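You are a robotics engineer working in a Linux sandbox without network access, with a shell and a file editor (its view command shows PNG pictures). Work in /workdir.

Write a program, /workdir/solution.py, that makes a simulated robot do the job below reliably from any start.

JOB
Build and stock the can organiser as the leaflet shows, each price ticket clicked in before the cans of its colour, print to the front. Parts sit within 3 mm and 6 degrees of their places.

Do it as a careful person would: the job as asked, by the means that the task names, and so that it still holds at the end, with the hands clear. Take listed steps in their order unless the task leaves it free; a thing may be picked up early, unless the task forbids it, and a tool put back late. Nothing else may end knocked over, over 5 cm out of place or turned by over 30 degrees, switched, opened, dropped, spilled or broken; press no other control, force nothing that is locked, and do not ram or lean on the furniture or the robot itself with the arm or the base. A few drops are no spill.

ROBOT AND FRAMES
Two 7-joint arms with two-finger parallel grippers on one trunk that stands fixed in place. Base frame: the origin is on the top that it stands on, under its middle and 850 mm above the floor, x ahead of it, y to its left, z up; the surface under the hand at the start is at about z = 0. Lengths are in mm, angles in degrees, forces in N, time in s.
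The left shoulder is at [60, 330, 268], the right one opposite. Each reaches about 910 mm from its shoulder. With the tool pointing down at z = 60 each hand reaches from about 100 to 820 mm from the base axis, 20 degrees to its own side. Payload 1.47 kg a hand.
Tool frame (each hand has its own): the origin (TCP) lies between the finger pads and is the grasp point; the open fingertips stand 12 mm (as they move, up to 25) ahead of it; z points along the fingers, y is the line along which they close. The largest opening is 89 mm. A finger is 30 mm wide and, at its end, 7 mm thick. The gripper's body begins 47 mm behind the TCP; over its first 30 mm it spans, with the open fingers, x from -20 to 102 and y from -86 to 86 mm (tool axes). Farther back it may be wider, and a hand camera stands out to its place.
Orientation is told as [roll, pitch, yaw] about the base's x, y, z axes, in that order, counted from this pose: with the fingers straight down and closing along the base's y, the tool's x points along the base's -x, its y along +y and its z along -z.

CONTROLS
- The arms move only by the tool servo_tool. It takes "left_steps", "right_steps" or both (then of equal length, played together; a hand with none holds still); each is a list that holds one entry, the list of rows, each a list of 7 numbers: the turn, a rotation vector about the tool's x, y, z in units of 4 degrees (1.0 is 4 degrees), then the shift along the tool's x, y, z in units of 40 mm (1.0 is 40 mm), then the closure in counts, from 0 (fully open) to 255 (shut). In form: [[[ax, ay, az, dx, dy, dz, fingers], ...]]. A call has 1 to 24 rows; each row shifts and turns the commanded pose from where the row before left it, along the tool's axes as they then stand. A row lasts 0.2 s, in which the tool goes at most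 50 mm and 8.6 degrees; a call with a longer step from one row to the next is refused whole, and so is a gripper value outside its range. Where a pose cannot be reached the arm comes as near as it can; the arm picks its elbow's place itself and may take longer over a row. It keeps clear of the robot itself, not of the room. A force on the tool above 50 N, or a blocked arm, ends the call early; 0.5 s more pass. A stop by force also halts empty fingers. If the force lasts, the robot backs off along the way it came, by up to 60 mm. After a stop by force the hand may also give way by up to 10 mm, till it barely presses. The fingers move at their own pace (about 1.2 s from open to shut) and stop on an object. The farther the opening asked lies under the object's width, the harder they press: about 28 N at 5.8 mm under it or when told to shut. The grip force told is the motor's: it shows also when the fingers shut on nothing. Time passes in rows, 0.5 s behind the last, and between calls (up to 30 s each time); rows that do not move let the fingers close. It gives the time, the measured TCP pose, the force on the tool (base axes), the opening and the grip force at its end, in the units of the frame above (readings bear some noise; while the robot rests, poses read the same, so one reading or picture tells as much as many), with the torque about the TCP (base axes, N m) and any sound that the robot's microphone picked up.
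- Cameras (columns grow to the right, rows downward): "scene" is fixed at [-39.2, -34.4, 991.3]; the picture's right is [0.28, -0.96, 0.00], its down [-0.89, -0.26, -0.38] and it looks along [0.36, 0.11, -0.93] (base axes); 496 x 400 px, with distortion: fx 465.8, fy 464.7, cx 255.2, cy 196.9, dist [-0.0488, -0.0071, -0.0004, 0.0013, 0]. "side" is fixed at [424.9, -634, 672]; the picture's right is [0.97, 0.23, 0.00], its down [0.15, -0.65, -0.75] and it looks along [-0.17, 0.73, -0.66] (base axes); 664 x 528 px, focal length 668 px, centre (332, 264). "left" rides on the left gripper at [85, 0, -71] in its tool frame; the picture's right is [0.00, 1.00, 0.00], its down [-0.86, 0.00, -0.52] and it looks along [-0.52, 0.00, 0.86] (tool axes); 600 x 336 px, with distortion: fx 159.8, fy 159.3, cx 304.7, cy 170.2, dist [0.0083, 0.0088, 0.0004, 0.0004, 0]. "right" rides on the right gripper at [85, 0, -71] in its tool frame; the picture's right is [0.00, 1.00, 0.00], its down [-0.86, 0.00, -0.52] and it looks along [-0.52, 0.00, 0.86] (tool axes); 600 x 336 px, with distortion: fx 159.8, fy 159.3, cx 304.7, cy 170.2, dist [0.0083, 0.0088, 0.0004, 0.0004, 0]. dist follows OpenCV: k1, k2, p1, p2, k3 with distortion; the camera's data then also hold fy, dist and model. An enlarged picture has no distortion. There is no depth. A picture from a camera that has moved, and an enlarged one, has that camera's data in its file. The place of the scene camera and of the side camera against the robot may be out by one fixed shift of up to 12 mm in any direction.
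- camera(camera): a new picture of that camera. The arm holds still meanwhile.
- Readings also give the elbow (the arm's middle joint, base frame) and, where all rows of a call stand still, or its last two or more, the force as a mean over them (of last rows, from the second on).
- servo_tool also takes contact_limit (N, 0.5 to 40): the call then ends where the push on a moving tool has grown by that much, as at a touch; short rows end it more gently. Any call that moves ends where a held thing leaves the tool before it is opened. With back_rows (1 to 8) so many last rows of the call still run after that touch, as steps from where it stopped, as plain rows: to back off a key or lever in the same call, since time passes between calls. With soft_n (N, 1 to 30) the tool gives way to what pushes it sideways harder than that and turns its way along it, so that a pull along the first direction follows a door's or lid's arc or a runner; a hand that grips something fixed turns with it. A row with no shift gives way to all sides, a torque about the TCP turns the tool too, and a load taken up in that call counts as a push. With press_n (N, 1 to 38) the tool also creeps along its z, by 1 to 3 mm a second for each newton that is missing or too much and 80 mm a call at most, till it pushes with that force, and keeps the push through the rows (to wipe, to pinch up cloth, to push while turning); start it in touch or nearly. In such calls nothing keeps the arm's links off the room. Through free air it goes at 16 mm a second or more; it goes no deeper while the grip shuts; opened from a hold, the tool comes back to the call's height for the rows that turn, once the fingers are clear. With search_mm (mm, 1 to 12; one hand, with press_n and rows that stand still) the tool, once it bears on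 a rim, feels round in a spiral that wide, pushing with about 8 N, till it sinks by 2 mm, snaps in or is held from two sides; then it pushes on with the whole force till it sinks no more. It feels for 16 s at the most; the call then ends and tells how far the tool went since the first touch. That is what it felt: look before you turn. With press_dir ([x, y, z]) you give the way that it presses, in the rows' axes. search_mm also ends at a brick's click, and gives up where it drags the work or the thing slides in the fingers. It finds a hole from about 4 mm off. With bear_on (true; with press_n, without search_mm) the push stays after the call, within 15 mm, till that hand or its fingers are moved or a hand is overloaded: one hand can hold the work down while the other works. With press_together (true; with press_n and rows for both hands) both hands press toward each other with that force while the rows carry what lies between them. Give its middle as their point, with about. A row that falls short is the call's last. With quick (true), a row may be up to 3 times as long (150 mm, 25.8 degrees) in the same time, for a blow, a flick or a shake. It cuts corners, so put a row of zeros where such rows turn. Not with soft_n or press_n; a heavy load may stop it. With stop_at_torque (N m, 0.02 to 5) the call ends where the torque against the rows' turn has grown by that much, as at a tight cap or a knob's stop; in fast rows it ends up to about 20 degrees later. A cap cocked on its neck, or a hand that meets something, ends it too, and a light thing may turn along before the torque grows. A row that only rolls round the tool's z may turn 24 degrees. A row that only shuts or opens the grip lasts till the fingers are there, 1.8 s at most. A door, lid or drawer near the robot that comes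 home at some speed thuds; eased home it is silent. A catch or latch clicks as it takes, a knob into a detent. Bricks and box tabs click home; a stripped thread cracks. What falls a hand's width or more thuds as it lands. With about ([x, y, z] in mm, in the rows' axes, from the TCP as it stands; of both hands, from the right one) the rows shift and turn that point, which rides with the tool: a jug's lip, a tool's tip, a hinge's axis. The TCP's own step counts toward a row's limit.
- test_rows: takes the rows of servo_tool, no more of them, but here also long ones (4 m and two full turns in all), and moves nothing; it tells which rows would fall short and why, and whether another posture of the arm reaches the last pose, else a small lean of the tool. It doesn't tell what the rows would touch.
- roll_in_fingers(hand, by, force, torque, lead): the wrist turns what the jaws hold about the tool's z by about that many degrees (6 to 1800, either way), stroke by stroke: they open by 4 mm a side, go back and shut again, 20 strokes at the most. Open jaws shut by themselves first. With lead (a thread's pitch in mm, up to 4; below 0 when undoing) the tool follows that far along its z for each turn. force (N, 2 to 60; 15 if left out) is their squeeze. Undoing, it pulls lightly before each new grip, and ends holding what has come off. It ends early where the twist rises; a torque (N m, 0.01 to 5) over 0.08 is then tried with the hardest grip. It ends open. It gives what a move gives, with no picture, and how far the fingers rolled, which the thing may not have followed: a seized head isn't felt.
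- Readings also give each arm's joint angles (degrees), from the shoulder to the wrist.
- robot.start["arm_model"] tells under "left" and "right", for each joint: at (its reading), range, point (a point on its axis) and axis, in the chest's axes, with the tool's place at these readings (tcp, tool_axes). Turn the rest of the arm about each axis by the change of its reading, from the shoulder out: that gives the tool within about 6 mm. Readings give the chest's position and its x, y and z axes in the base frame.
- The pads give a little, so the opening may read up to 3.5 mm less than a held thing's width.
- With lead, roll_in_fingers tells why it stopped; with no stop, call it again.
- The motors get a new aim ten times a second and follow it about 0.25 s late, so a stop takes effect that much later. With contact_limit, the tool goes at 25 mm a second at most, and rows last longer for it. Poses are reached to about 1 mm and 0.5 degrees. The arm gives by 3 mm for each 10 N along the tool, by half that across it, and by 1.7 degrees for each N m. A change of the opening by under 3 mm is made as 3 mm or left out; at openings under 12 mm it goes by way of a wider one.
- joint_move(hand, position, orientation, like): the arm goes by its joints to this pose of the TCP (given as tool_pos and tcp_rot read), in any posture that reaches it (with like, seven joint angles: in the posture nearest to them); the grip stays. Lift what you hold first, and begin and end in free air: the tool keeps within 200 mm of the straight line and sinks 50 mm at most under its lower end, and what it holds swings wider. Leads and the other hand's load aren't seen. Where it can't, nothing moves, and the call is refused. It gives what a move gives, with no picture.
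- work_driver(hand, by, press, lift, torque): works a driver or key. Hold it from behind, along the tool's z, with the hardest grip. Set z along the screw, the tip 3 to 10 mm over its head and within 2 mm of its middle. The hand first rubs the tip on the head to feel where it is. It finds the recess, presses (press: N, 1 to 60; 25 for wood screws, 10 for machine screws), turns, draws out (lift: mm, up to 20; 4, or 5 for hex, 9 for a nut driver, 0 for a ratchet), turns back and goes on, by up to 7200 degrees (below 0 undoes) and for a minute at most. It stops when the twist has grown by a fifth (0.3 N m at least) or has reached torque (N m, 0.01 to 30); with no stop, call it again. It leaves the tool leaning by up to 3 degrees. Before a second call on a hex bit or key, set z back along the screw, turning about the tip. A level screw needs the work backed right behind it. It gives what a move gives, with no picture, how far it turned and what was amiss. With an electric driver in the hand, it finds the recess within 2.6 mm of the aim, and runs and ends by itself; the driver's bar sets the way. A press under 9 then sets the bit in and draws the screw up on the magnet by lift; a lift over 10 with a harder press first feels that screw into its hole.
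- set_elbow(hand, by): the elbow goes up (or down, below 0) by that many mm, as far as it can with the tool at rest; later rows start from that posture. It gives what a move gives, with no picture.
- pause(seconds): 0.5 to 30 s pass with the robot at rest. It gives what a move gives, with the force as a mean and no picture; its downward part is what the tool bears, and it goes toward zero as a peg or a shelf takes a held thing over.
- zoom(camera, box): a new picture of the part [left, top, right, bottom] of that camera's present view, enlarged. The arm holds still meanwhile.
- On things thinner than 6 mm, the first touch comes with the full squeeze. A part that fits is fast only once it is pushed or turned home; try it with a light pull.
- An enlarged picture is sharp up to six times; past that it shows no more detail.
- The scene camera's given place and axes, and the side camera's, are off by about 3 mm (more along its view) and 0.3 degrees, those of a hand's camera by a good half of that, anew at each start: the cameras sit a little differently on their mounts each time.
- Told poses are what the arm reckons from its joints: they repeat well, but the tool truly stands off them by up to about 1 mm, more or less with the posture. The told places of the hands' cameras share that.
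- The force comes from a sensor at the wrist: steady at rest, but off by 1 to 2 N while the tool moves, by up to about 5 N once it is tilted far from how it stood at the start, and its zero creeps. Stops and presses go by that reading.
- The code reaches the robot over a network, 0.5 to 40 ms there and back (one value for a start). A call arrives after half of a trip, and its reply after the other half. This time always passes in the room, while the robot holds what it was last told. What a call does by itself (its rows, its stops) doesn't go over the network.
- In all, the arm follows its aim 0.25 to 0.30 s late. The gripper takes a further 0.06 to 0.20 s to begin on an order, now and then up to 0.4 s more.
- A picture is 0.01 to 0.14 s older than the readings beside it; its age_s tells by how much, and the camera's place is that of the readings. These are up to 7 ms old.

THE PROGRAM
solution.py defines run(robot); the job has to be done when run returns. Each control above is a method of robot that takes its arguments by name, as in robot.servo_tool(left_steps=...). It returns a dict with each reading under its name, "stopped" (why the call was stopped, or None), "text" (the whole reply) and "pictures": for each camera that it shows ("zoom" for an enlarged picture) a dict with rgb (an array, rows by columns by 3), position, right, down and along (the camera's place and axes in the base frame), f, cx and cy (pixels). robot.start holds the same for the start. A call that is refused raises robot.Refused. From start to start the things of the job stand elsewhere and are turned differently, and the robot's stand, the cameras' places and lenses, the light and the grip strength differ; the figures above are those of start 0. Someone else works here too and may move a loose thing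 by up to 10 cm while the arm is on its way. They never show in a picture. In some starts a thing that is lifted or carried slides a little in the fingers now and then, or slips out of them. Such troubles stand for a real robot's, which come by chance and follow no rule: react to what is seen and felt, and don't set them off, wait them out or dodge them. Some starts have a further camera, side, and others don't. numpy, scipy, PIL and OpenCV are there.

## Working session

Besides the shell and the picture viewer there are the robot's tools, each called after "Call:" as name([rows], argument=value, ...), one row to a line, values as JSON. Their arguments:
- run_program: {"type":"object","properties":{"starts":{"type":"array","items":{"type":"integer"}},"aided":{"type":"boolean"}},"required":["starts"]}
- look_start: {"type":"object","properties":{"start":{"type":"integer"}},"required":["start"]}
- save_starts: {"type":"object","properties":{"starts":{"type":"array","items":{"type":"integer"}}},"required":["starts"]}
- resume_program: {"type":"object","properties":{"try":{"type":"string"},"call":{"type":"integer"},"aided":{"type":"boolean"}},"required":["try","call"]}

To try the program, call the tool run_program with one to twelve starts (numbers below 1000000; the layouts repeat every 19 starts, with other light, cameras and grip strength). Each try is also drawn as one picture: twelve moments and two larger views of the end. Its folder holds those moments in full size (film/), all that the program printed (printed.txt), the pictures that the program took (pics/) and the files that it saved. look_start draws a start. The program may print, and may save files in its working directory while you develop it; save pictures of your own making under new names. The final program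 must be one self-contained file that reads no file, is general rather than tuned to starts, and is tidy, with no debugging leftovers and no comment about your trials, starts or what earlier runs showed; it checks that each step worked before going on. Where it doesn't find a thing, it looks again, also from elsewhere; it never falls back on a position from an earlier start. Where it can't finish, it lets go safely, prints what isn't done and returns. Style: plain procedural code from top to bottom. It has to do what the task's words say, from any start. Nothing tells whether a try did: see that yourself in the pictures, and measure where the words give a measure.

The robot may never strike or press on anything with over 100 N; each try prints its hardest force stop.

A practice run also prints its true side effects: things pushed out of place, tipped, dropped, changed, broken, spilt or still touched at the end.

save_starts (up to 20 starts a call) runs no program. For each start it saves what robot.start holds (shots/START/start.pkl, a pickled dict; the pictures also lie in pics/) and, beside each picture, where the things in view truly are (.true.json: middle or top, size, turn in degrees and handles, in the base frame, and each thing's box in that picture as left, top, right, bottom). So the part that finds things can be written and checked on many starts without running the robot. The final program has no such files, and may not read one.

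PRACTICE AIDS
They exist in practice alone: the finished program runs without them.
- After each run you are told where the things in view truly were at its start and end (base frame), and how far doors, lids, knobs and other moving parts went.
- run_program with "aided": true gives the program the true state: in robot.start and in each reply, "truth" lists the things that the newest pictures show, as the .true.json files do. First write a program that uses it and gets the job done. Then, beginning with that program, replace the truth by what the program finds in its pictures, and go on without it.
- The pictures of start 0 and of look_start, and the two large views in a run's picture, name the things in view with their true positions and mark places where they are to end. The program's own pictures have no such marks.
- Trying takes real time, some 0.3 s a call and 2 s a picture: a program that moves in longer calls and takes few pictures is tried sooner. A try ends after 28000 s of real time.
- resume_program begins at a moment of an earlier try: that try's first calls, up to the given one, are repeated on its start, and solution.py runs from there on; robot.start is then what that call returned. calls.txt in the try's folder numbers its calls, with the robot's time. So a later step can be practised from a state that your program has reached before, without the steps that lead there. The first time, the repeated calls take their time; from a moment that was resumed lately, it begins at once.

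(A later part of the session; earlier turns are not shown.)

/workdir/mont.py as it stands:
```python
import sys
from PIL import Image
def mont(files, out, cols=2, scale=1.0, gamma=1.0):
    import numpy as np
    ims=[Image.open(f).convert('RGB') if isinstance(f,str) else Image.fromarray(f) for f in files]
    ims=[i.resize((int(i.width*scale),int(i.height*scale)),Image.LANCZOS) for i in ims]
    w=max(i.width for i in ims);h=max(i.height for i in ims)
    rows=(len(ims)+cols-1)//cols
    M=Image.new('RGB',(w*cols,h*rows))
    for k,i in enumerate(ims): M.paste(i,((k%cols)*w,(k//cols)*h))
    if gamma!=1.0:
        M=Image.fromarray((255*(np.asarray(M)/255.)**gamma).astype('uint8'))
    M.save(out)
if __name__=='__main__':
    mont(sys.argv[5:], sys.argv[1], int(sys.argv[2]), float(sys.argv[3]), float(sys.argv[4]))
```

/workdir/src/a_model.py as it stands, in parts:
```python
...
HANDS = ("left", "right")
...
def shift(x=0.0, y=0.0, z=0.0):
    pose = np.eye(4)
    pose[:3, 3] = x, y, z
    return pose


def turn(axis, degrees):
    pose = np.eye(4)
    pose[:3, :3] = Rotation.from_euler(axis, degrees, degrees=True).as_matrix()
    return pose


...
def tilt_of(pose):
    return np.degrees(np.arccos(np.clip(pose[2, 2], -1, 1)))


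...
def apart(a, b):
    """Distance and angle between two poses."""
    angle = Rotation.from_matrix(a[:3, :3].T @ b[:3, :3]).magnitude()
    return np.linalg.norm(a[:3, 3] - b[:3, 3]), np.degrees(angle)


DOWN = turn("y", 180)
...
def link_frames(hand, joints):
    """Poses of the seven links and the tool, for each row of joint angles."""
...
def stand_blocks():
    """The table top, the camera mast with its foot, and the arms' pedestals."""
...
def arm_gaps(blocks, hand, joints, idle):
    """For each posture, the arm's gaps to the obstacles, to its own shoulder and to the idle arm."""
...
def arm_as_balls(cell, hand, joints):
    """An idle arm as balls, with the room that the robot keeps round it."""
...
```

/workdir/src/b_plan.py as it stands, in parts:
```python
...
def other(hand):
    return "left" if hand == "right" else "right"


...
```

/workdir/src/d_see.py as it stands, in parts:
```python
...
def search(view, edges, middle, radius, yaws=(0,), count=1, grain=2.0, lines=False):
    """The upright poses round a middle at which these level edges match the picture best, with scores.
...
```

View /workdir/runs/026_start0/film.png

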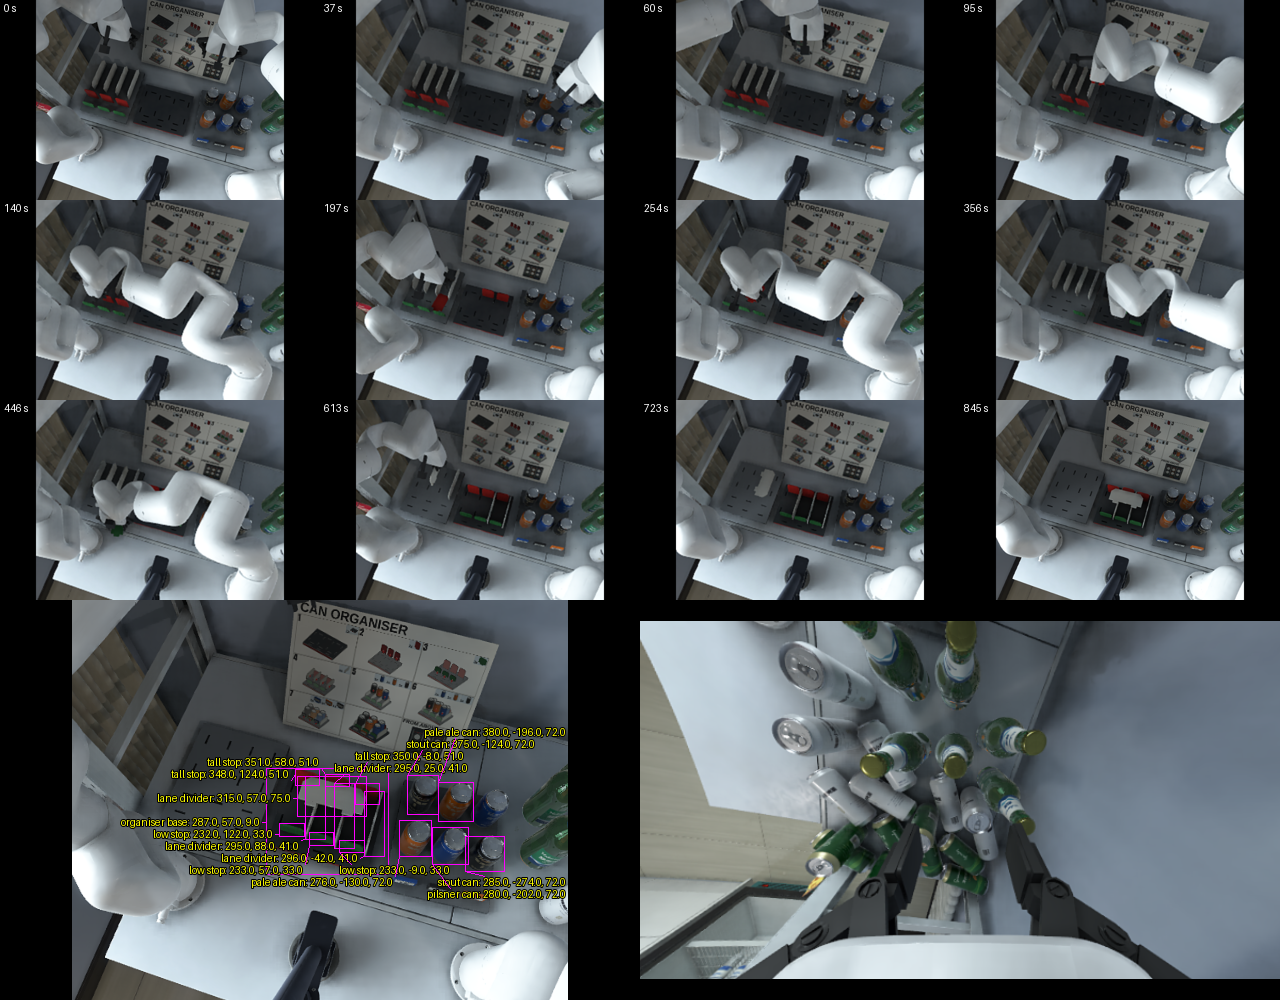

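```bash
cd /workdir && show(){ grep -v '~' runs/$1/log.txt | sed -n '/FORCED/,$p' | grep -v -E ' load | check | down [-0-3]' | sed 's/  */ /g' | cut -c1-175; }; for s in 4 7; do echo "=== $s"; show 026_start$s; done; grep -A14 -E '^#(506|515|522) ' runs/026_start0/replies.txt | grep -E "^#|left_joint|left_elbow|left_tool_pos" | cut -c1-250
```

```text
=== 4
 142 #118 v30 FORCED DROP from 79.6 (2.8 -0.58 0.00)
 142 #118 v30 SLIPPED OUT ()
 142 #118 v30 2 tall stop red left lean 0 cost 3.4 None
 145 #122 v31 seen None 0.00 False False 
 145 #122 v31 LOST tall stop red <251.8 433.5 16.0|-90.0> None ()
 148 #125 v32 carrier (1.6 0.23) 0.85
 161 #137 v36 spotted tall stop red <258.4 449.9 18.1|-89.8> 0.83 tilt 91.1 true d(-1.9 1.0 0.50) yaw 0 tilt 90 (0.83 0.82 0.80 0.36 0.33 0.29 0.21 0.20 0.08 0.08 0.07 0.03 0.
 161 #137 v36 2 tall stop red left lean (fallen 2.0 1 52 10.1 6) cost 22.9 None
 176 #141 v37 seen <258.5 450.4 18.2|-89.7> 0.89 (0.49 0.25) 90.9 true d(-2.0 0.50 0.30) yaw 0 tilt 90
 180 #143 v37 reached -0.78 (0.50 1.1 0.60)
 183 #145 v37 STOP servo_tool stopped in row 1 (left hand): the held thing left the tool; the commanded pose is now the measured one
 183 #145 v37 GRIP FAILED -0.78 <264.6 454.2 44.8|-179.7> 0.00
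 187 #147 v37 2 tall stop red left lean (fallen 1.9 1 52 10.0 4) cost 23.2 None
 189 #150 v38 seen None 0.00 False False true d(1.0 -17.5 0.30) yaw 1 tilt 90
 189 #150 v38 LOST tall stop red <258.5 450.4 18.2|-89.7> None ()
 192 #153 v39 carrier (16.4 2.2) 0.99
 207 #165 v43 spotted tall stop red <261.5 430.9 18.3|-88.1> 0.89 tilt 91.6 true d(-2.0 1.0 0.60) yaw 0 tilt 90 (0.89 0.88 0.88 0.88 0.24 0.17 0.16 0.14 0.10 0.06 0.03 0.02 0.
 207 #165 v43 2 tall stop red left lean (fallen 2.0 1 52 11.2 6) cost 23.3 None
 222 #169 v44 seen <261.3 429.9 18.1|-88.1> 0.93 (1.0 0.09) 91.6 true d(-1.7 2.0 0.80) yaw 0 tilt 90
 226 #171 v44 reached -0.37 (-1.4 2.5 5.7)
 230 #174 v44 NO DELIVERY None
 230 #174 v44 hand-over options (5.6 5.6 8.8 8.8 9.0)
 230 #174 v44 meeting 0.52 ((309.4 17.6 357.5))
 257 #184 v44 taker None (0.11 -0.26 0.10) true d(-0.80 1.0 -1.3) yaw 0 tilt 43
 261 #187 v44 HANDED OVER True
 285 #203 v47 seen <318.9 331.8 18.0|-88.4> 0.98 (0.31 0.19) 0.09 true d(-0.80 0.20 0.50) yaw 0 tilt 0
 285 #203 v47 3 low stop green left lean -15 cost 13.7 None
 302 #215 v48 seen <205.2 555.5 16.0|-88.6> 1.0 (0.50 0.84) 0.50 true d(-1.0 2.5 -0.00) yaw 0 tilt 0
 324 #231 v51 seen <205.9 194.7 18.0|-88.8> 1.0 (0.26 0.49) 0.04 true d(1.1 1.3 -0.00) yaw 0 tilt 0
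 324 #231 v51 4 low stop green left lean -30 cost 15.7 None
 330 #236 v52 seen <208.3 485.3 16.0|-87.8> 0.93 (0.58 0.30) 0.28 true d(-2.3 0.70 -0.00) yaw 0 tilt 0
 339 #242 v52 HEARD thud
 341 #244 v52 FORCED DROP from 108.8 (3.0 0.95 0.01)
 341 #244 v52 SLIPPED OUT (thud)
 341 #244 v52 4 low stop green left lean -30 cost 14.4 None
 345 #248 v53 seen None 0.26 False False 
 345 #248 v53 LOST low stop green <209.1 485.3 16.0|-88.0> None (thud)
 349 #251 v54 carrier (1.2 0.42) 0.98
 363 #263 v58 spotted low stop green <211.6 524.6 42.2|-29.1> 0.82 tilt 90.3 true d(-2.0 0.40 -0.20) yaw 31 tilt 90 (0.82 0.81 0.55 0.51 0.49 0.44 0.44 0.43 0.42 0.37 0.27 0.1
 363 #263 v58 4 low stop green left lean (fallen 0.53 2 4 45.5 13) cost 23.9 None
 376 #266 v59 seen <210.9 525.1 42.4|-40.3> 0.93 (0.87 0.20) 90.3 true d(-1.2 -0.00 -0.30) yaw 42 tilt 90
 380 #268 v59 reached -5.6 (0.30 0.70 0.10)
 384 #271 v59 NO DELIVERY None
 384 #271 v59 hand-over options ()
 401 #279 v59 end 750.6
=== 7
 142 #120 v31 FORCED DROP from 63.0 (3.1 5.3 -0.03)
 142 #120 v31 SLIPPED OUT ()
 142 #120 v31 2 tall stop red right lean 0 cost 6.1 None
 146 #124 v32 seen None 0.00 False False true d(5.2 20.4 -30.5) yaw -7 tilt 90
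 146 #124 v32 LOST tall stop red <258.8 286.6 16.0|-87.9> None ()
 158 #133 v33 carrier (0.89 0.28) 0.89
 170 #145 v37 spotted tall stop red <232.2 309.8 18.5|85.5> 0.88 tilt 90.2 true d(-0.60 -0.20 -0.40) yaw 0 tilt 90 (0.88 0.88 0.28 0.21 0.20 0.19 0.14 0.09 0.08 0.07 0.00 0.88
 170 #145 v37 2 tall stop red left lean (fallen 15.2 1 52 14.6 7) cost 31.8 None
 187 #149 v38 seen <232.3 309.5 18.2|85.5> 0.97 (0.46 0.16) 90.4 true d(-0.70 0.10 0.10) yaw 0 tilt 90
 191 #151 v38 reached -2.0 (-0.30 0.40 1.6)
 195 #154 v38 NO DELIVERY None
 195 #154 v38 hand-over options (5.5 5.5 7.0 7.0 7.8)
 195 #154 v38 meeting inf None
 195 #154 v38 meeting inf None
 195 #154 v38 meeting inf None
 195 #154 v38 meeting inf None
 195 #154 v38 meeting inf None
 195 #154 v38 meeting inf None
 240 #162 v38 end 494.5
#506 joint_move {'hand': 'left', 'position': [268.0662497979937, 150.10478897288016, 447.1626833169676], 'orientation': [45.0, 29.1897693279562, 180.0], 'like': [21.534965372313025, -71.77410759690945, -3.712111714275693, 149.03951391181306, 33.58321
left_tool_pos: [440.5, 203.4, 648.8]
left_joint angles: [48.9, -42.7, -30.6, 111.2, 33.3, 54.4, -101.3]
left_elbow: [-29.1, 471.9, 513.9]
#515 joint_move {'hand': 'left', 'position': [268.0662497979937, 150.10478897288016, 447.1626833169676], 'orientation': [45.0, 29.1897693279562, 180.0], 'like': [21.534965372313025, -71.77410759690945, -3.712111714275693, 149.03951391181306, 33.58321
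left_tool_pos: [431.9, 174.3, 658.0]
left_joint angles: [65.5, -54.4, -18.2, 131.6, 77.5, -8.2, -73.5]
left_elbow: [-12.2, 527.1, 478.9]
#522 joint_move {'hand': 'left', 'position': [268.0662497979937, 150.10478897288016, 447.1626833169676], 'orientation': [45.0, 29.1897693279562, 180.0], 'like': [21.534965372313025, -71.77410759690945, -3.712111714275693, 149.03951391181306, 33.58321
left_tool_pos: [428.5, 190.1, 608.7]
left_joint angles: [72.8, -56.6, -17.7, 130.0, 100.3, -24.6, -105.3]
left_elbow: [10.9, 542.1, 471.1]
```

```bash
cd /workdir && show(){ grep -v '~' runs/$1/log.txt | sed -n '/FORCED/,$p' | grep -v -E ' load | check | down [-0-3]\.' | sed 's/  */ /g' | cut -c1-175; }; for s in 11 14; do echo "=== $s"; show 026_start$s; done
```

```text
=== 11
 133 #119 v32 FORCED DROP from 71.4 (1.8 -1.4 0.00)
 133 #119 v32 SLIPPED OUT ()
 133 #119 v32 2 tall stop red left lean 0 cost 2.7 None
 136 #123 v33 seen <282.7 286.5 16.0|-91.3> 0.88 (0.14 5.5) 5.3 true d(-0.70 -0.40 0.60) yaw 0 tilt 5
 157 #138 v36 seen <392.6 163.8 18.0|-93.3> 0.98 (5.2 0.30) 0.21 true d(-0.50 5.2 0.50) yaw 0 tilt 0
 157 #138 v36 3 low stop green right lean 30 cost 17.0 None
 172 #149 v37 seen <240.5 431.0 16.0|-91.4> 1.0 (0.05 0.21) 0.10 true d(-0.50 -0.00 -0.00) yaw 0 tilt 0
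 193 #162 v39 down -0.60 0 (0.20 -0.20 1.6) ()
 197 #167 v40 seen <268.0 43.6 18.0|86.7> 1.0 (0.40 0.17) 0.17 true d(0.90 0.40 -0.00) yaw 0 tilt 0
 197 #167 v40 4 low stop green right lean 15 cost 8.8 None
 204 #172 v41 seen <238.7 359.1 16.0|-91.3> 1.0 (0.05 0.13) 0.03 true d(-0.70 -0.10 -0.00) yaw 0 tilt 0
 216 #180 v41 FORCED DROP from 92.0 (-2.8 0.43 0.00)
 216 #180 v41 SLIPPED OUT ()
 216 #180 v41 4 low stop green right lean 15 cost 5.2 None
 219 #184 v42 seen None 0.00 False False true d(23.3 -0.30 -13.0) yaw 0 tilt 90
 219 #184 v42 LOST low stop green <238.7 359.3 16.0|-91.4> None ()
 232 #194 v43 carrier (0.93 0.13) 0.96
 244 #206 v47 spotted low stop green <247.5 359.8 18.7|88.4> 0.90 tilt 88.9 true d(-0.50 -0.40 -1.0) yaw 0 tilt 90 (0.89 0.88 0.88 0.88 0.35 0.31 0.28 0.23 0.21 0.17 0.16 0.14
 244 #206 v47 4 low stop green left lean (fallen 1.9 2 52 20.6 12) cost 41.6 None
 257 #211 v48 seen <247.7 359.8 18.2|88.5> 0.65 (0.51 0.13) 88.8 true d(-0.60 -0.40 -0.50) yaw 0 tilt 90
 261 #213 v48 reached -1.7 (-0.10 -0.40 1.9)
 266 #216 v48 NO DELIVERY None
 266 #216 v48 hand-over options (67.0 67.0 72.0 72.0 72.0)
 266 #216 v48 meeting 2.8 ((302.6 -80.2 385.6))
 289 #225 v48 taker None (0.10 0.42 -0.27) true d(0.20 -0.10 -0.70) yaw 0 tilt 129
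 293 #228 v48 HANDED OVER True
 300 #230 v48 NO DELIVERY None
 300 #230 v48 hand-over options (2.2 2.2 5.6 5.6 5.6)
 300 #230 v48 meeting 2.2 ((300.0 -7.5 390.0))
 308 #232 v48 REFUSED right (33.6 -61.5 -22.8 151.6 -46.8 -18.2 -41.0) it found no way there; nothing moved
 308 #232 v48 NO DELIVERY None
 308 #232 v48 hand-over options (2.2 2.2 5.6 5.6 5.6)
 308 #232 v48 meeting 2.2 ((300.0 -7.5 390.0))
 308 #232 v48 REFUSED right (34.0 -61.3 -23.1 151.3 -47.1 -18.0 -40.8) it found no way there; nothing moved
 308 #232 v48 NO DELIVERY None
 308 #232 v48 hand-over options (2.2 2.2 5.6 5.6 5.6)
 308 #232 v48 meeting 2.2 ((300.0 -7.5 390.0))
 308 #232 v48 REFUSED right (34.0 -61.3 -23.1 151.3 -47.1 -18.0 -40.8) it found no way there; nothing moved
 308 #232 v48 NO DELIVERY None
 308 #232 v48 hand-over options (2.2 2.2 5.6 5.6 5.6)
 308 #232 v48 meeting 2.2 ((300.0 -7.5 390.0))
 308 #232 v48 REFUSED right (34.0 -61.3 -23.1 151.3 -47.1 -18.0 -40.8) it found no way there; nothing moved
 308 #232 v48 NO DELIVERY None
 308 #232 v48 hand-over options (2.2 2.2 5.6 5.6 5.6)
 308 #232 v48 meeting 2.2 ((300.0 -7.5 390.0))
 308 #232 v48 REFUSED right (34.0 -61.3 -23.1 151.3 -47.1 -18.0 -40.8) it found no way there; nothing moved
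 308 #232 v48 NO DELIVERY None
 308 #232 v48 hand-over options (2.2 2.2 5.6 5.6 5.6)
 308 #232 v48 meeting 2.2 ((300.0 -7.5 390.0))
 308 #232 v48 REFUSED right (34.0 -61.3 -23.1 151.3 -47.1 -18.0 -40.8) it found no way there; nothing moved
 308 #232 v48 NO DELIVERY None
 308 #232 v48 hand-over options (2.2 2.2 5.6 5.6 5.6)
 308 #232 v48 meeting 2.2 ((300.0 -7.5 390.0))
 308 #232 v48 REFUSED right (34.0 -61.3 -23.1 151.3 -47.1 -18.0 -40.8) it found no way there; nothing moved
 308 #232 v48 NO DELIVERY None
 308 #232 v48 hand-over options (2.2 2.2 5.6 5.6 5.6)
 308 #232 v48 meeting 2.2 ((300.0 -7.5 390.0))
 308 #232 v48 REFUSED right (34.0 -61.3 -23.1 151.3 -47.1 -18.0 -40.8) it found no way there; nothing moved
 365 #240 v48 HEARD thud, thud, thud
 373 #246 v48 end 775.1
=== 14
 140 #120 v32 FORCED DROP from 71.6 (-2.9 0.68 0.01)
 140 #120 v32 SLIPPED OUT ()
 140 #120 v32 2 tall stop red left lean 15 cost 6.4 None
 144 #124 v33 seen None 0.00 False False 
 144 #124 v33 LOST tall stop red <250.6 285.0 16.0|-89.8> None ()
 147 #127 v34 carrier (0.51 0.01) 0.96
 160 #139 v38 spotted tall stop red <233.9 400.1 48.0|-1.2> 0.35 tilt 89.1 true d(17.7 -0.60 -6.5) yaw -7 tilt 90 (0.35 0.33 0.32 0.31 0.29 0.29 0.25 0.21 0.18 0.14 0.12 0.12 
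 187 #152 v41 spotted tall stop red <233.4 336.0 50.6|179.3> 0.42 tilt 92.2 true d(17.5 -1.5 -7.3) yaw -8 tilt 90 (0.39 0.38 0.38 0.36 0.35 0.34 0.30 0.27 0.22 0.19 0.17 0.15 
 211 #165 v45 spotted tall stop red <371.8 76.3 20.8|2.0> 0.13 tilt 0.39 true d(24.0 23.8 -2.3) yaw 87 tilt 0 (0.12 0.11 0.11 0.10 0.09 0.08 0.07 0.06 0.05 0.04 0.04 0.04 0.04
 246 #184 v49 spotted tall stop red <252.7 363.8 2.2|88.7> 0.51 tilt 12.4 true d(-0.90 10.2 8.1) yaw 82 tilt 90 (0.49 0.41 0.40 0.39 0.22 0.15 0.13 0.13 0.11 0.10 0.08 0.07 0.
 246 #184 v49 2 tall stop red right lean (fallen 27.4 0 4 14.4 34) cost 6.6 None
 267 #189 v50 seen <253.1 363.9 2.2|88.9> 0.88 (0.43 0.34) 12.4 true d(-1.5 10.1 8.1) yaw 82 tilt 90
 271 #191 v50 reached -7.0 (0.10 0.10 -0.20)
 284 #202 v52 down -5.8 0 (0.80 0.30 0.90) ()
 288 #206 v53 seen <398.1 176.1 18.0|89.5> 0.98 (9.3 0.15) 0.06 true d(-1.1 -3.1 -6.5) yaw -89 tilt 90
 288 #206 v53 OUT OF ITS PLACE
 288 #206 v53 2 tall stop red left lean 0 cost 5.0 None
 299 #215 v54 seen <396.6 175.5 18.0|89.5> 1.0 (0.50 0.34) 0.22 true d(0.30 -2.5 -6.5) yaw -89 tilt 90
 312 #226 v56 down 36.3 0 (-0.20 0.00 0.30) ()
 315 #228 v56 caught False (-7.0 -0.30 -0.20) (-0.10 -0.10 0.10)
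 335 #230 v56 pressed {'press_n': 12, 'search_mm': 4} (401.2 171.2 94.0) (1.4 -1.5 7.3) ()
 338 #232 v56 caught False (-7.4 1.3 -2.4) (2.6 0.40 4.4)
 343 #236 v56 down 4.8 5 (-0.20 0.50 0.80) ()
 344 #237 v56 pressed {'press_n': 10} (395.0 173.6 93.6) (-2.0 0.70 10.8) ()
 349 #242 v57 seen <393.6 161.0 18.0|90.0> 0.91 (7.2 0.70) 0.54 true d(-0.30 -4.0 -6.5) yaw 89 tilt 90
 349 #242 v57 OUT OF ITS PLACE
 349 #242 v57 2 tall stop red left lean 0 cost 0.20 None
 352 #246 v58 seen <393.1 159.5 18.0|90.2> 1.0 (0.67 0.65) 0.11 true d(-0.20 -2.5 -6.5) yaw 88 tilt 90
 370 #261 v61 seen <396.1 167.8 18.0|89.8> 0.97 (1.1 0.36) 0.29 true d(-0.30 -2.8 -6.5) yaw 89 tilt 90
 370 #261 v61 3 low stop green right lean 15 cost 20.6 None
 387 #272 v62 seen <206.2 429.1 16.0|-89.9> 1.0 (0.12 0.14) 0.14 true d(-1.2 -0.10 -0.00) yaw 0 tilt 0
 401 #280 v63 base <334.3 101.3 18.0|-0.5> moved (0.66 0.07) 0.59
 406 #284 v64 down -0.20 0 (0.40 0.30 0.80) ()
 410 #288 v65 seen <279.3 36.6 18.0|89.8> 1.0 (0.86 0.37) 0.05 true d(-0.30 -0.60 -0.00) yaw 0 tilt 0
 410 #288 v65 4 low stop green right lean 0 cost 17.8 None
 416 #293 v66 seen <205.6 357.4 16.0|-89.9> 1.0 (0.16 0.10) 0.02 true d(-0.60 -0.40 -0.00) yaw 0 tilt 0
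 433 #305 v68 down -0.10 0 (0.40 0.70 0.70) ()
 437 #309 v69 seen <280.3 102.2 18.0|-90.5> 1.0 (0.44 0.16) 0.07 true d(-0.30 -0.20 -0.00) yaw 0 tilt 0
 437 #309 v69 5 low stop green right lean 0 cost 8.5 None
 441 #313 v70 seen <205.4 285.2 16.0|-89.9> 1.0 (0.08 0.09) 0.01 true d(-0.40 -0.20 -0.00) yaw 0 tilt 0
 453 #321 v70 FORCED DROP from 63.4 (-3.2 -3.2 0.01)
 453 #321 v70 SLIPPED OUT ()
 453 #321 v70 5 low stop green right lean 0 cost 7.7 None
 456 #325 v71 seen None 0.00 False False 
 456 #325 v71 LOST low stop green <205.4 285.2 16.0|-89.9> None ()
 472 #336 v72 carrier (0.68 0.10) 0.98
 485 #348 v76 spotted low stop green <125.4 280.7 2.2|91.2> 0.89 tilt 86.5 true d(-0.40 -0.00 -1.1) yaw 0 tilt 90 (0.89 0.89 0.89 0.86 0.30 0.28 0.18 0.14 0.13 0.07 0.05 0.00 
 485 #348 v76 slide 0 13.9
 501 #351 v76 end 912.2
```

```bash
cd /workdir && cat dev/v_l.py; python3 dev/v_l.py 3 026_start14:35 026_start14:37 026_start14:47 026_start14:50 026_start14:53 026_start14:61
```

```text
exec(open('/workdir/dev/rp.py').read())
from PIL import Image
ims=[]
for a in sys.argv[2:]:
    run,k=a.split(':'); ims.append(draw(V(files(run)[int(k)]),[],1,.7))
n=int(sys.argv[1]); ims=[cv2.resize(i,(440,246)) for i in ims]; ims+=[ims[0]*0]*(-len(ims)%n)
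Image.fromarray(np.vstack([np.hstack(ims[j:j+n]) for j in range(0,len(ims),n)])).save('v/a.png')
```

View /workdir/v/a.png

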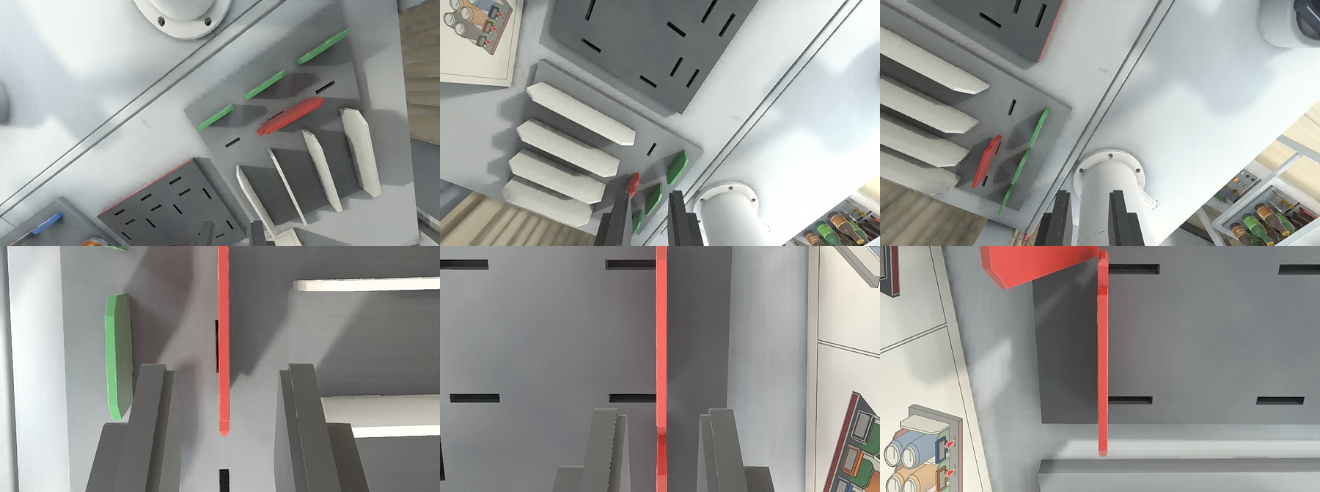

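```bash
cd /workdir && cat > dev/t_post.py <<'E'
import glob,re,numpy as np
exec(open('/workdir/src/a_model.py').read())
np.set_printoptions(suppress=True,precision=0,linewidth=200)
A=[]
for d in sorted(glob.glob('/workdir/runs/02[0-9]_*')+glob.glob('/workdir/runs/03*')):
    try: T=open(d+'/replies.txt').read()
    except: continue
    prev={}
    for b in re.split(r'\n(?=#\d+ )',T):
        J={h:np.array(eval(m.group(1))) for h in HANDS for m in [re.search(h+r'_joint angles: (\[.*?\])',b)] if m}
        m=re.match(r"#(\d+) joint_move \{'hand': '(\w+)'.*'like': \[(.*)",b)
        if m and m.group(2) in J:
            like=[float(x) for x in re.findall(r'-?\d+\.\d+(?=[,\]])',m.group(3).split('\n')[0])]
            q=J[m.group(2)]; A.append(q)
            e=np.abs(q[:len(like)]-like).max()
            if e>12: print(d[14:],m.group(1),m.group(2),'from',prev.get(m.group(2)),'like',np.array(like),'got',q,'STOP' if 'stopped' in b else '')
        prev.update(J)
A=np.array(A); print(len(A)); 
for p in (0,0.2,1,99,99.8,100): print(p,np.percentile(A,p,0))
print(A[A[:,1]<-52][:40])
E
python3 dev/t_post.py | tail -70; grep -h REFUSED runs/02*/log.txt | sed 's/  */ /g' | cut -c1-150 | awk '!s[$5 $6 $7 $8 $9]++'
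```

```text
023_start0 40 left from [ 60. -32. -32.  90.   1.  99. -21.] like [ 88. -45. -50. 146.   1.  35.] got [ 62. -35. -31.  95.   1.  94.  -6.] STOP
024_start0 88 right from [101.   0. -40. 101.  24. 112. -64.] like [101.  -2. -61.  97.  17. 108.] got [ 87.  -1. -47.  96.  18. 108. -81.] 
024_start14 168 right from [  59.    9.  -20.   98.   -2.   71. -122.] like [  67.    2.  -48.   94.   -2.   79. -123.] got [  47.    1.  -28.   94.   -3.   78. -123.] 
024_start7 133 left from [  71.    7.    3.  109.   -0.   64. -105.] like [  71.    3.  -18.  101.    1.   74. -114.] got [  59.    3.   -4.  101.    0.   74. -114.] 
024_start7 134 left from [  59.    3.   -4.  101.    0.   74. -114.] like [  71.   -1.  -39.   93.    2.   85. -124.] got [  46.   -1.  -14.   93.    3.   85. -124.] 
024_start7 165 right from [  47.    4.   10.  117.   -1.   59. -126.] like [  54.   -0.  -17.  109.   -2.   68. -126.] got [  36.   -0.    1.  110.   -2.   68. -126.] 
024_start7 202 right from [ 67.   7. -21. 101.  -2.  68. -49.] like [ 73.   0. -49.  96.  -3.  77. -75.] got [ 53.   0. -29.  96.  -3.  77. -75.] 
025_start58 212 left from [  74.   -6.  -51.   85.    2.   95. -131.] like [ 83.   2. -70. 107.   1.  94.] got [  66.    1.  -52.  107.    1.   94. -104.] 
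026_start0 144 right from [ 86.  11. -11.  88.  -8.  87. -36.] like [106.  -2. -29.  87. -16. 109.] got [ 85.  -2.  -9.  87. -15. 108. -54.] 
026_start0 187 left from [ 64.  -2. -19.  52.  22.  95. -95.] like [43.  0. 11. 35. 33. 96.] got [ 67.  -1. -13.  36.  33.  95. -78.] 
026_start0 276 right from [ 82.   6. -22.  84.  -4. 103.  42.] like [ 88.  -4. -37.  79.  -9. 124.] got [ 75.  -4. -24.  79.  -8. 123. -18.] 
026_start0 506 left from [ 32. -25. -19. 101.  11.  85. -90.] like [ 22. -72.  -4. 149.  34.  66.   3.] got [  49.  -43.  -31.  111.   33.   54. -101.] STOP
026_start0 515 left from [ 32. -38. -13. 117.  20.  80. -66.] like [ 22. -72.  -4. 149.  34.  66.   3.] got [ 66. -54. -18. 132.  78.  -8. -74.] STOP
026_start0 522 left from [ 29. -38. -11. 117.  20.  80. -66.] like [ 22. -72.  -4. 149.  34.  66.   3.] got [  73.  -57.  -18.  130.  100.  -25. -105.] STOP
026_start0 523 left from [  73.  -57.  -18.  130.  100.  -25. -105.] like [ 61. -39. -18. 115.  69.  15.] got [  72.  -56.  -18.  129.   97.  -22. -105.] STOP
026_start11 223 right from [  60.  -56.  -42.  130.    1.   68. -143.] like [ 51. -77. -14. 153.   4.  54.] got [  -8.  -40.    2.  130. -128.  -74.  -26.] 
026_start14 209 right from [ 69.   2. -41.  86.   5.  75. -81.] like [ 70.  -2. -58.  85.   2.  82.] got [ 57.  -2. -46.  86.   3.  82. -97.] 
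026_start14 328 right from [ 82.  10. -29.  84.  -3.  84.  61.] like [ 89.  -2. -47.  88.  -7.  93.] got [ 73.  -1. -31.  88.  -6.  93.   8.] 
026_start15 184 right from [  63.  -55.  -45.  131.    0.   67. -143.] like [ 53. -77. -15. 153.   2.  53.] got [  32.  -72.   -6.  152.   26.   58. -170.] 
026_start15 207 right from [ 70.   7. -48.  90.  -2.  78. -75.] like [  77.   -2.  -78.   88.   -2.   86. -102.] got [  54.   -0.  -56.   88.   -0.   87. -103.] 
026_start15 470 left from [ 62. -44. -12. 146.  -6.  49.   3.] like [ 57. -83. -25. 159.  -2.  49.] got [ 11. -70.  -4. 155.  48.  68.  76.] 
026_start15 509 right from [  69.   11.  -32.   81.   -6.   80. -110.] like [  73.    2.  -54.   82.   -7.   86. -115.] got [  58.    1.  -37.   82.   -8.   86. -114.] 
026_start4 207 right from [ 91.   5. -55.  95.  -9.  77. -78.] like [ 91.   0. -74.  92.  -6.  83.] got [ 77.  -0. -61.  92.  -6.  83. -95.] 
3011
0 [ -98.  -80. -126.   36. -128.  -74. -171.]
0.2 [ -92.  -77. -104.   42.  -49.   17. -166.]
1 [ -55.  -70. -103.   62.  -39.   34. -159.]
99 [101.  44.  32. 166.  30. 109. 161.]
99.8 [114.  54.  38. 168.  86. 120. 165.]
100 [122.  66.  44. 169. 100. 127. 169.]
[[  16.  -55.    2.  163.    2.   72.  -14.]
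 [   4.  -60.  -41.  158.  -36.   77.  -97.]
 [  14.  -69.  -36.  164.  -33.   82.  -82.]
 [  14.  -53.   -0.  162.   -0.   71. -136.]
 [  15.  -64.    2.  166.    1.   77.  -15.]
 [  -5.  -58.  -22.  164.  -19.   72. -101.]
 [  13.  -55.  -20.  164.  -19.   69.   99.]
 [   3.  -71.  -50.  164.  -47.   82.   81.]
 [  33.  -68.  -46.  165.  -43.   79.  113.]
 [  65.  -69.  -45.  166.  -42.   79.  147.]
 [  31.  -67.  -45.  166.  -34.   79.  111.]
 [   6.  -75.  -52.  165.  -35.   86.   83.]
 [  31.  -71.  -48.  168.  -31.   73.  111.]
 [  59.  -55.  -20.  162.  -17.   72. -125.]
 [  66.  -68.  -38.  160.  -29.   88. -125.]
 [  46.  -71.  -35.  161.  -29.   92. -143.]
 [ -97.  -53.   -6.  130.    3.  124.  120.]
 [ -52.  -65.   25.  135.    5.  127.   76.]
 [  30.  -54.  -18.  156.  -19.   76.  -69.]
 [  29.  -80.  -41.  163.  -40.   93.  -77.]
 [  10.  -54.  -35.  163.  -24.   96. -100.]
 [  -7.  -67.  -40.  168.  -37.   77. -111.]
 [  14.  -55.  -26.  165.  -24.   69.  -86.]
 [  28.  -54.  -20.  163.  -13.   71.   20.]
 [   5.  -78.  -48.  168.  -32.   89.   79.]
 [  31.  -54.  -24.  163.  -20.   78.   24.]
 [  -3.  -55.  -54.  166.   -6.   85. -123.]
 [  13.  -55.  -42.  168.    2.   87.  -62.]
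 [ -26.  -52.   -7.  164.    8.   76. -122.]
 [  22.  -52.   -0.  162.   -0.   70. -128.]
 [  -6.  -62.  -44.  166.  -40.   73. -107.]
 [  17.  -53.  -23.  166.  -14.   68. -121.]
 [  -5.  -65.  -44.  167.  -26.   79. -108.]
 [  17.  -53.  -22.  166.   -7.   73. -123.]
 [  28.  -53.  -20.  166.  -13.   61.  114.]
 [  68.  -65.  -30.  166.  -23.   82.   65.]
 [ 108.  -77.  -40.  165.  -35.  103.   16.]
 [  73.  -66.  -29.  153.  -17.  102.   38.]
 [  26.  -52.    4.  154.    3.   78.  156.]
 [ -16.  -60.    1.  155.    1.   85. -165.]]
 244 #182 v40 REFUSED left (68.2 -15.4 -5.2 150.5 -21.5 86.5 160.5) it found no way there; nothing moved
 244 #182 v40 REFUSED left (54.9 -15.5 7.9 150.7 -19.4 85.3 157.7) it found no way there; nothing moved
 244 #182 v40 REFUSED left (84.7 -16.4 -21.4 150.1 -24.2 88.2 163.9) it found no way there; nothing moved
 249 #201 v45 REFUSED left (102.0 6.6 -81.8 115.6 7.3 75.0 -113.5) it found no way there; nothing moved
 776 #510 v90 REFUSED left (21.5 -71.8 -3.7 149.0 33.6 65.6 3.1) it found no way there; nothing moved
 308 #232 v48 REFUSED right (33.6 -61.5 -22.8 151.6 -46.8 -18.2 -41.0) it found no way there; nothing moved
 308 #232 v48 REFUSED right (34.0 -61.3 -23.1 151.3 -47.1 -18.0 -40.8) it found no way there; nothing moved
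```

```bash
cd /workdir && cat > dev/t_dbg.py <<'E'
exec(open('/workdir/dev/rp.py').read())
import re
np.set_printoptions(suppress=True,precision=0,linewidth=220)
for d in sorted(glob.glob('/workdir/runs/026_*')):
    T=open(d+'/replies.txt').read(); prev={}
    for b in re.split(r'\n(?=#\d+ )',T):
        J={h:np.array(eval(m.group(1))) for h in HANDS for m in [re.search(h+r'_joint angles: (\[.*?\])',b)] if m}
        m=re.match(r"#(\d+) joint_move \{'hand': '(\w+)', 'position': (\[.*?\]), 'orientation': (\[.*?\]), 'like': \[(.*)",b)
        if m and m.group(2) in J:
            h=m.group(2); like=[float(x) for x in re.findall(r'-?\d+\.\d+(?=[,\]])',m.group(5).split('\n')[0])]
            pose=shift(*eval(m.group(3)))@turn('xyz',eval(m.group(4)))@DOWN
            if tilt_of(pose@DOWN)>36 or like[1]<-55:
                q=np.r_[like,0][:7]
                if len(like)<7: q[6]=min(np.arange(-180,180),key=lambda a:apart(link_frames(h,np.r_[q[:6],a])[0,7],pose)[1])
                o=J.get(other(h),prev.get(other(h))); idle=arm_as_balls(SimpleNamespace(margins=(0,0)),other(h),o)
                g=arm_gaps(stand_blocks(),h,q[None],idle)[0]; F=link_frames(h,q)[0]
                e=np.abs(J[h]-q).max()
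                print(d[18:],m.group(1),h[0],q,'err %3d'%e,'tilt %d'%tilt_of(pose@DOWN),'mast %d own %d idle %d'%(g[3],g[-2],g[-1]),'elbow',F[3,:3,3],'wrist',F[5,:3,3],'BAD' if e>15 else '')
        prev.update(J)
E
python3 dev/t_dbg.py
```

```text
Traceback (most recent call last):
  File "/workdir/dev/t_dbg.py", line 14, in <module>
    if len(like)<7: q[6]=min(np.arange(-180,180),key=lambda a:apart(link_frames(h,np.r_[q[:6],a])[0,7],pose)[1])
                    ~^^^
IndexError: index 6 is out of bounds for axis 0 with size 6
```

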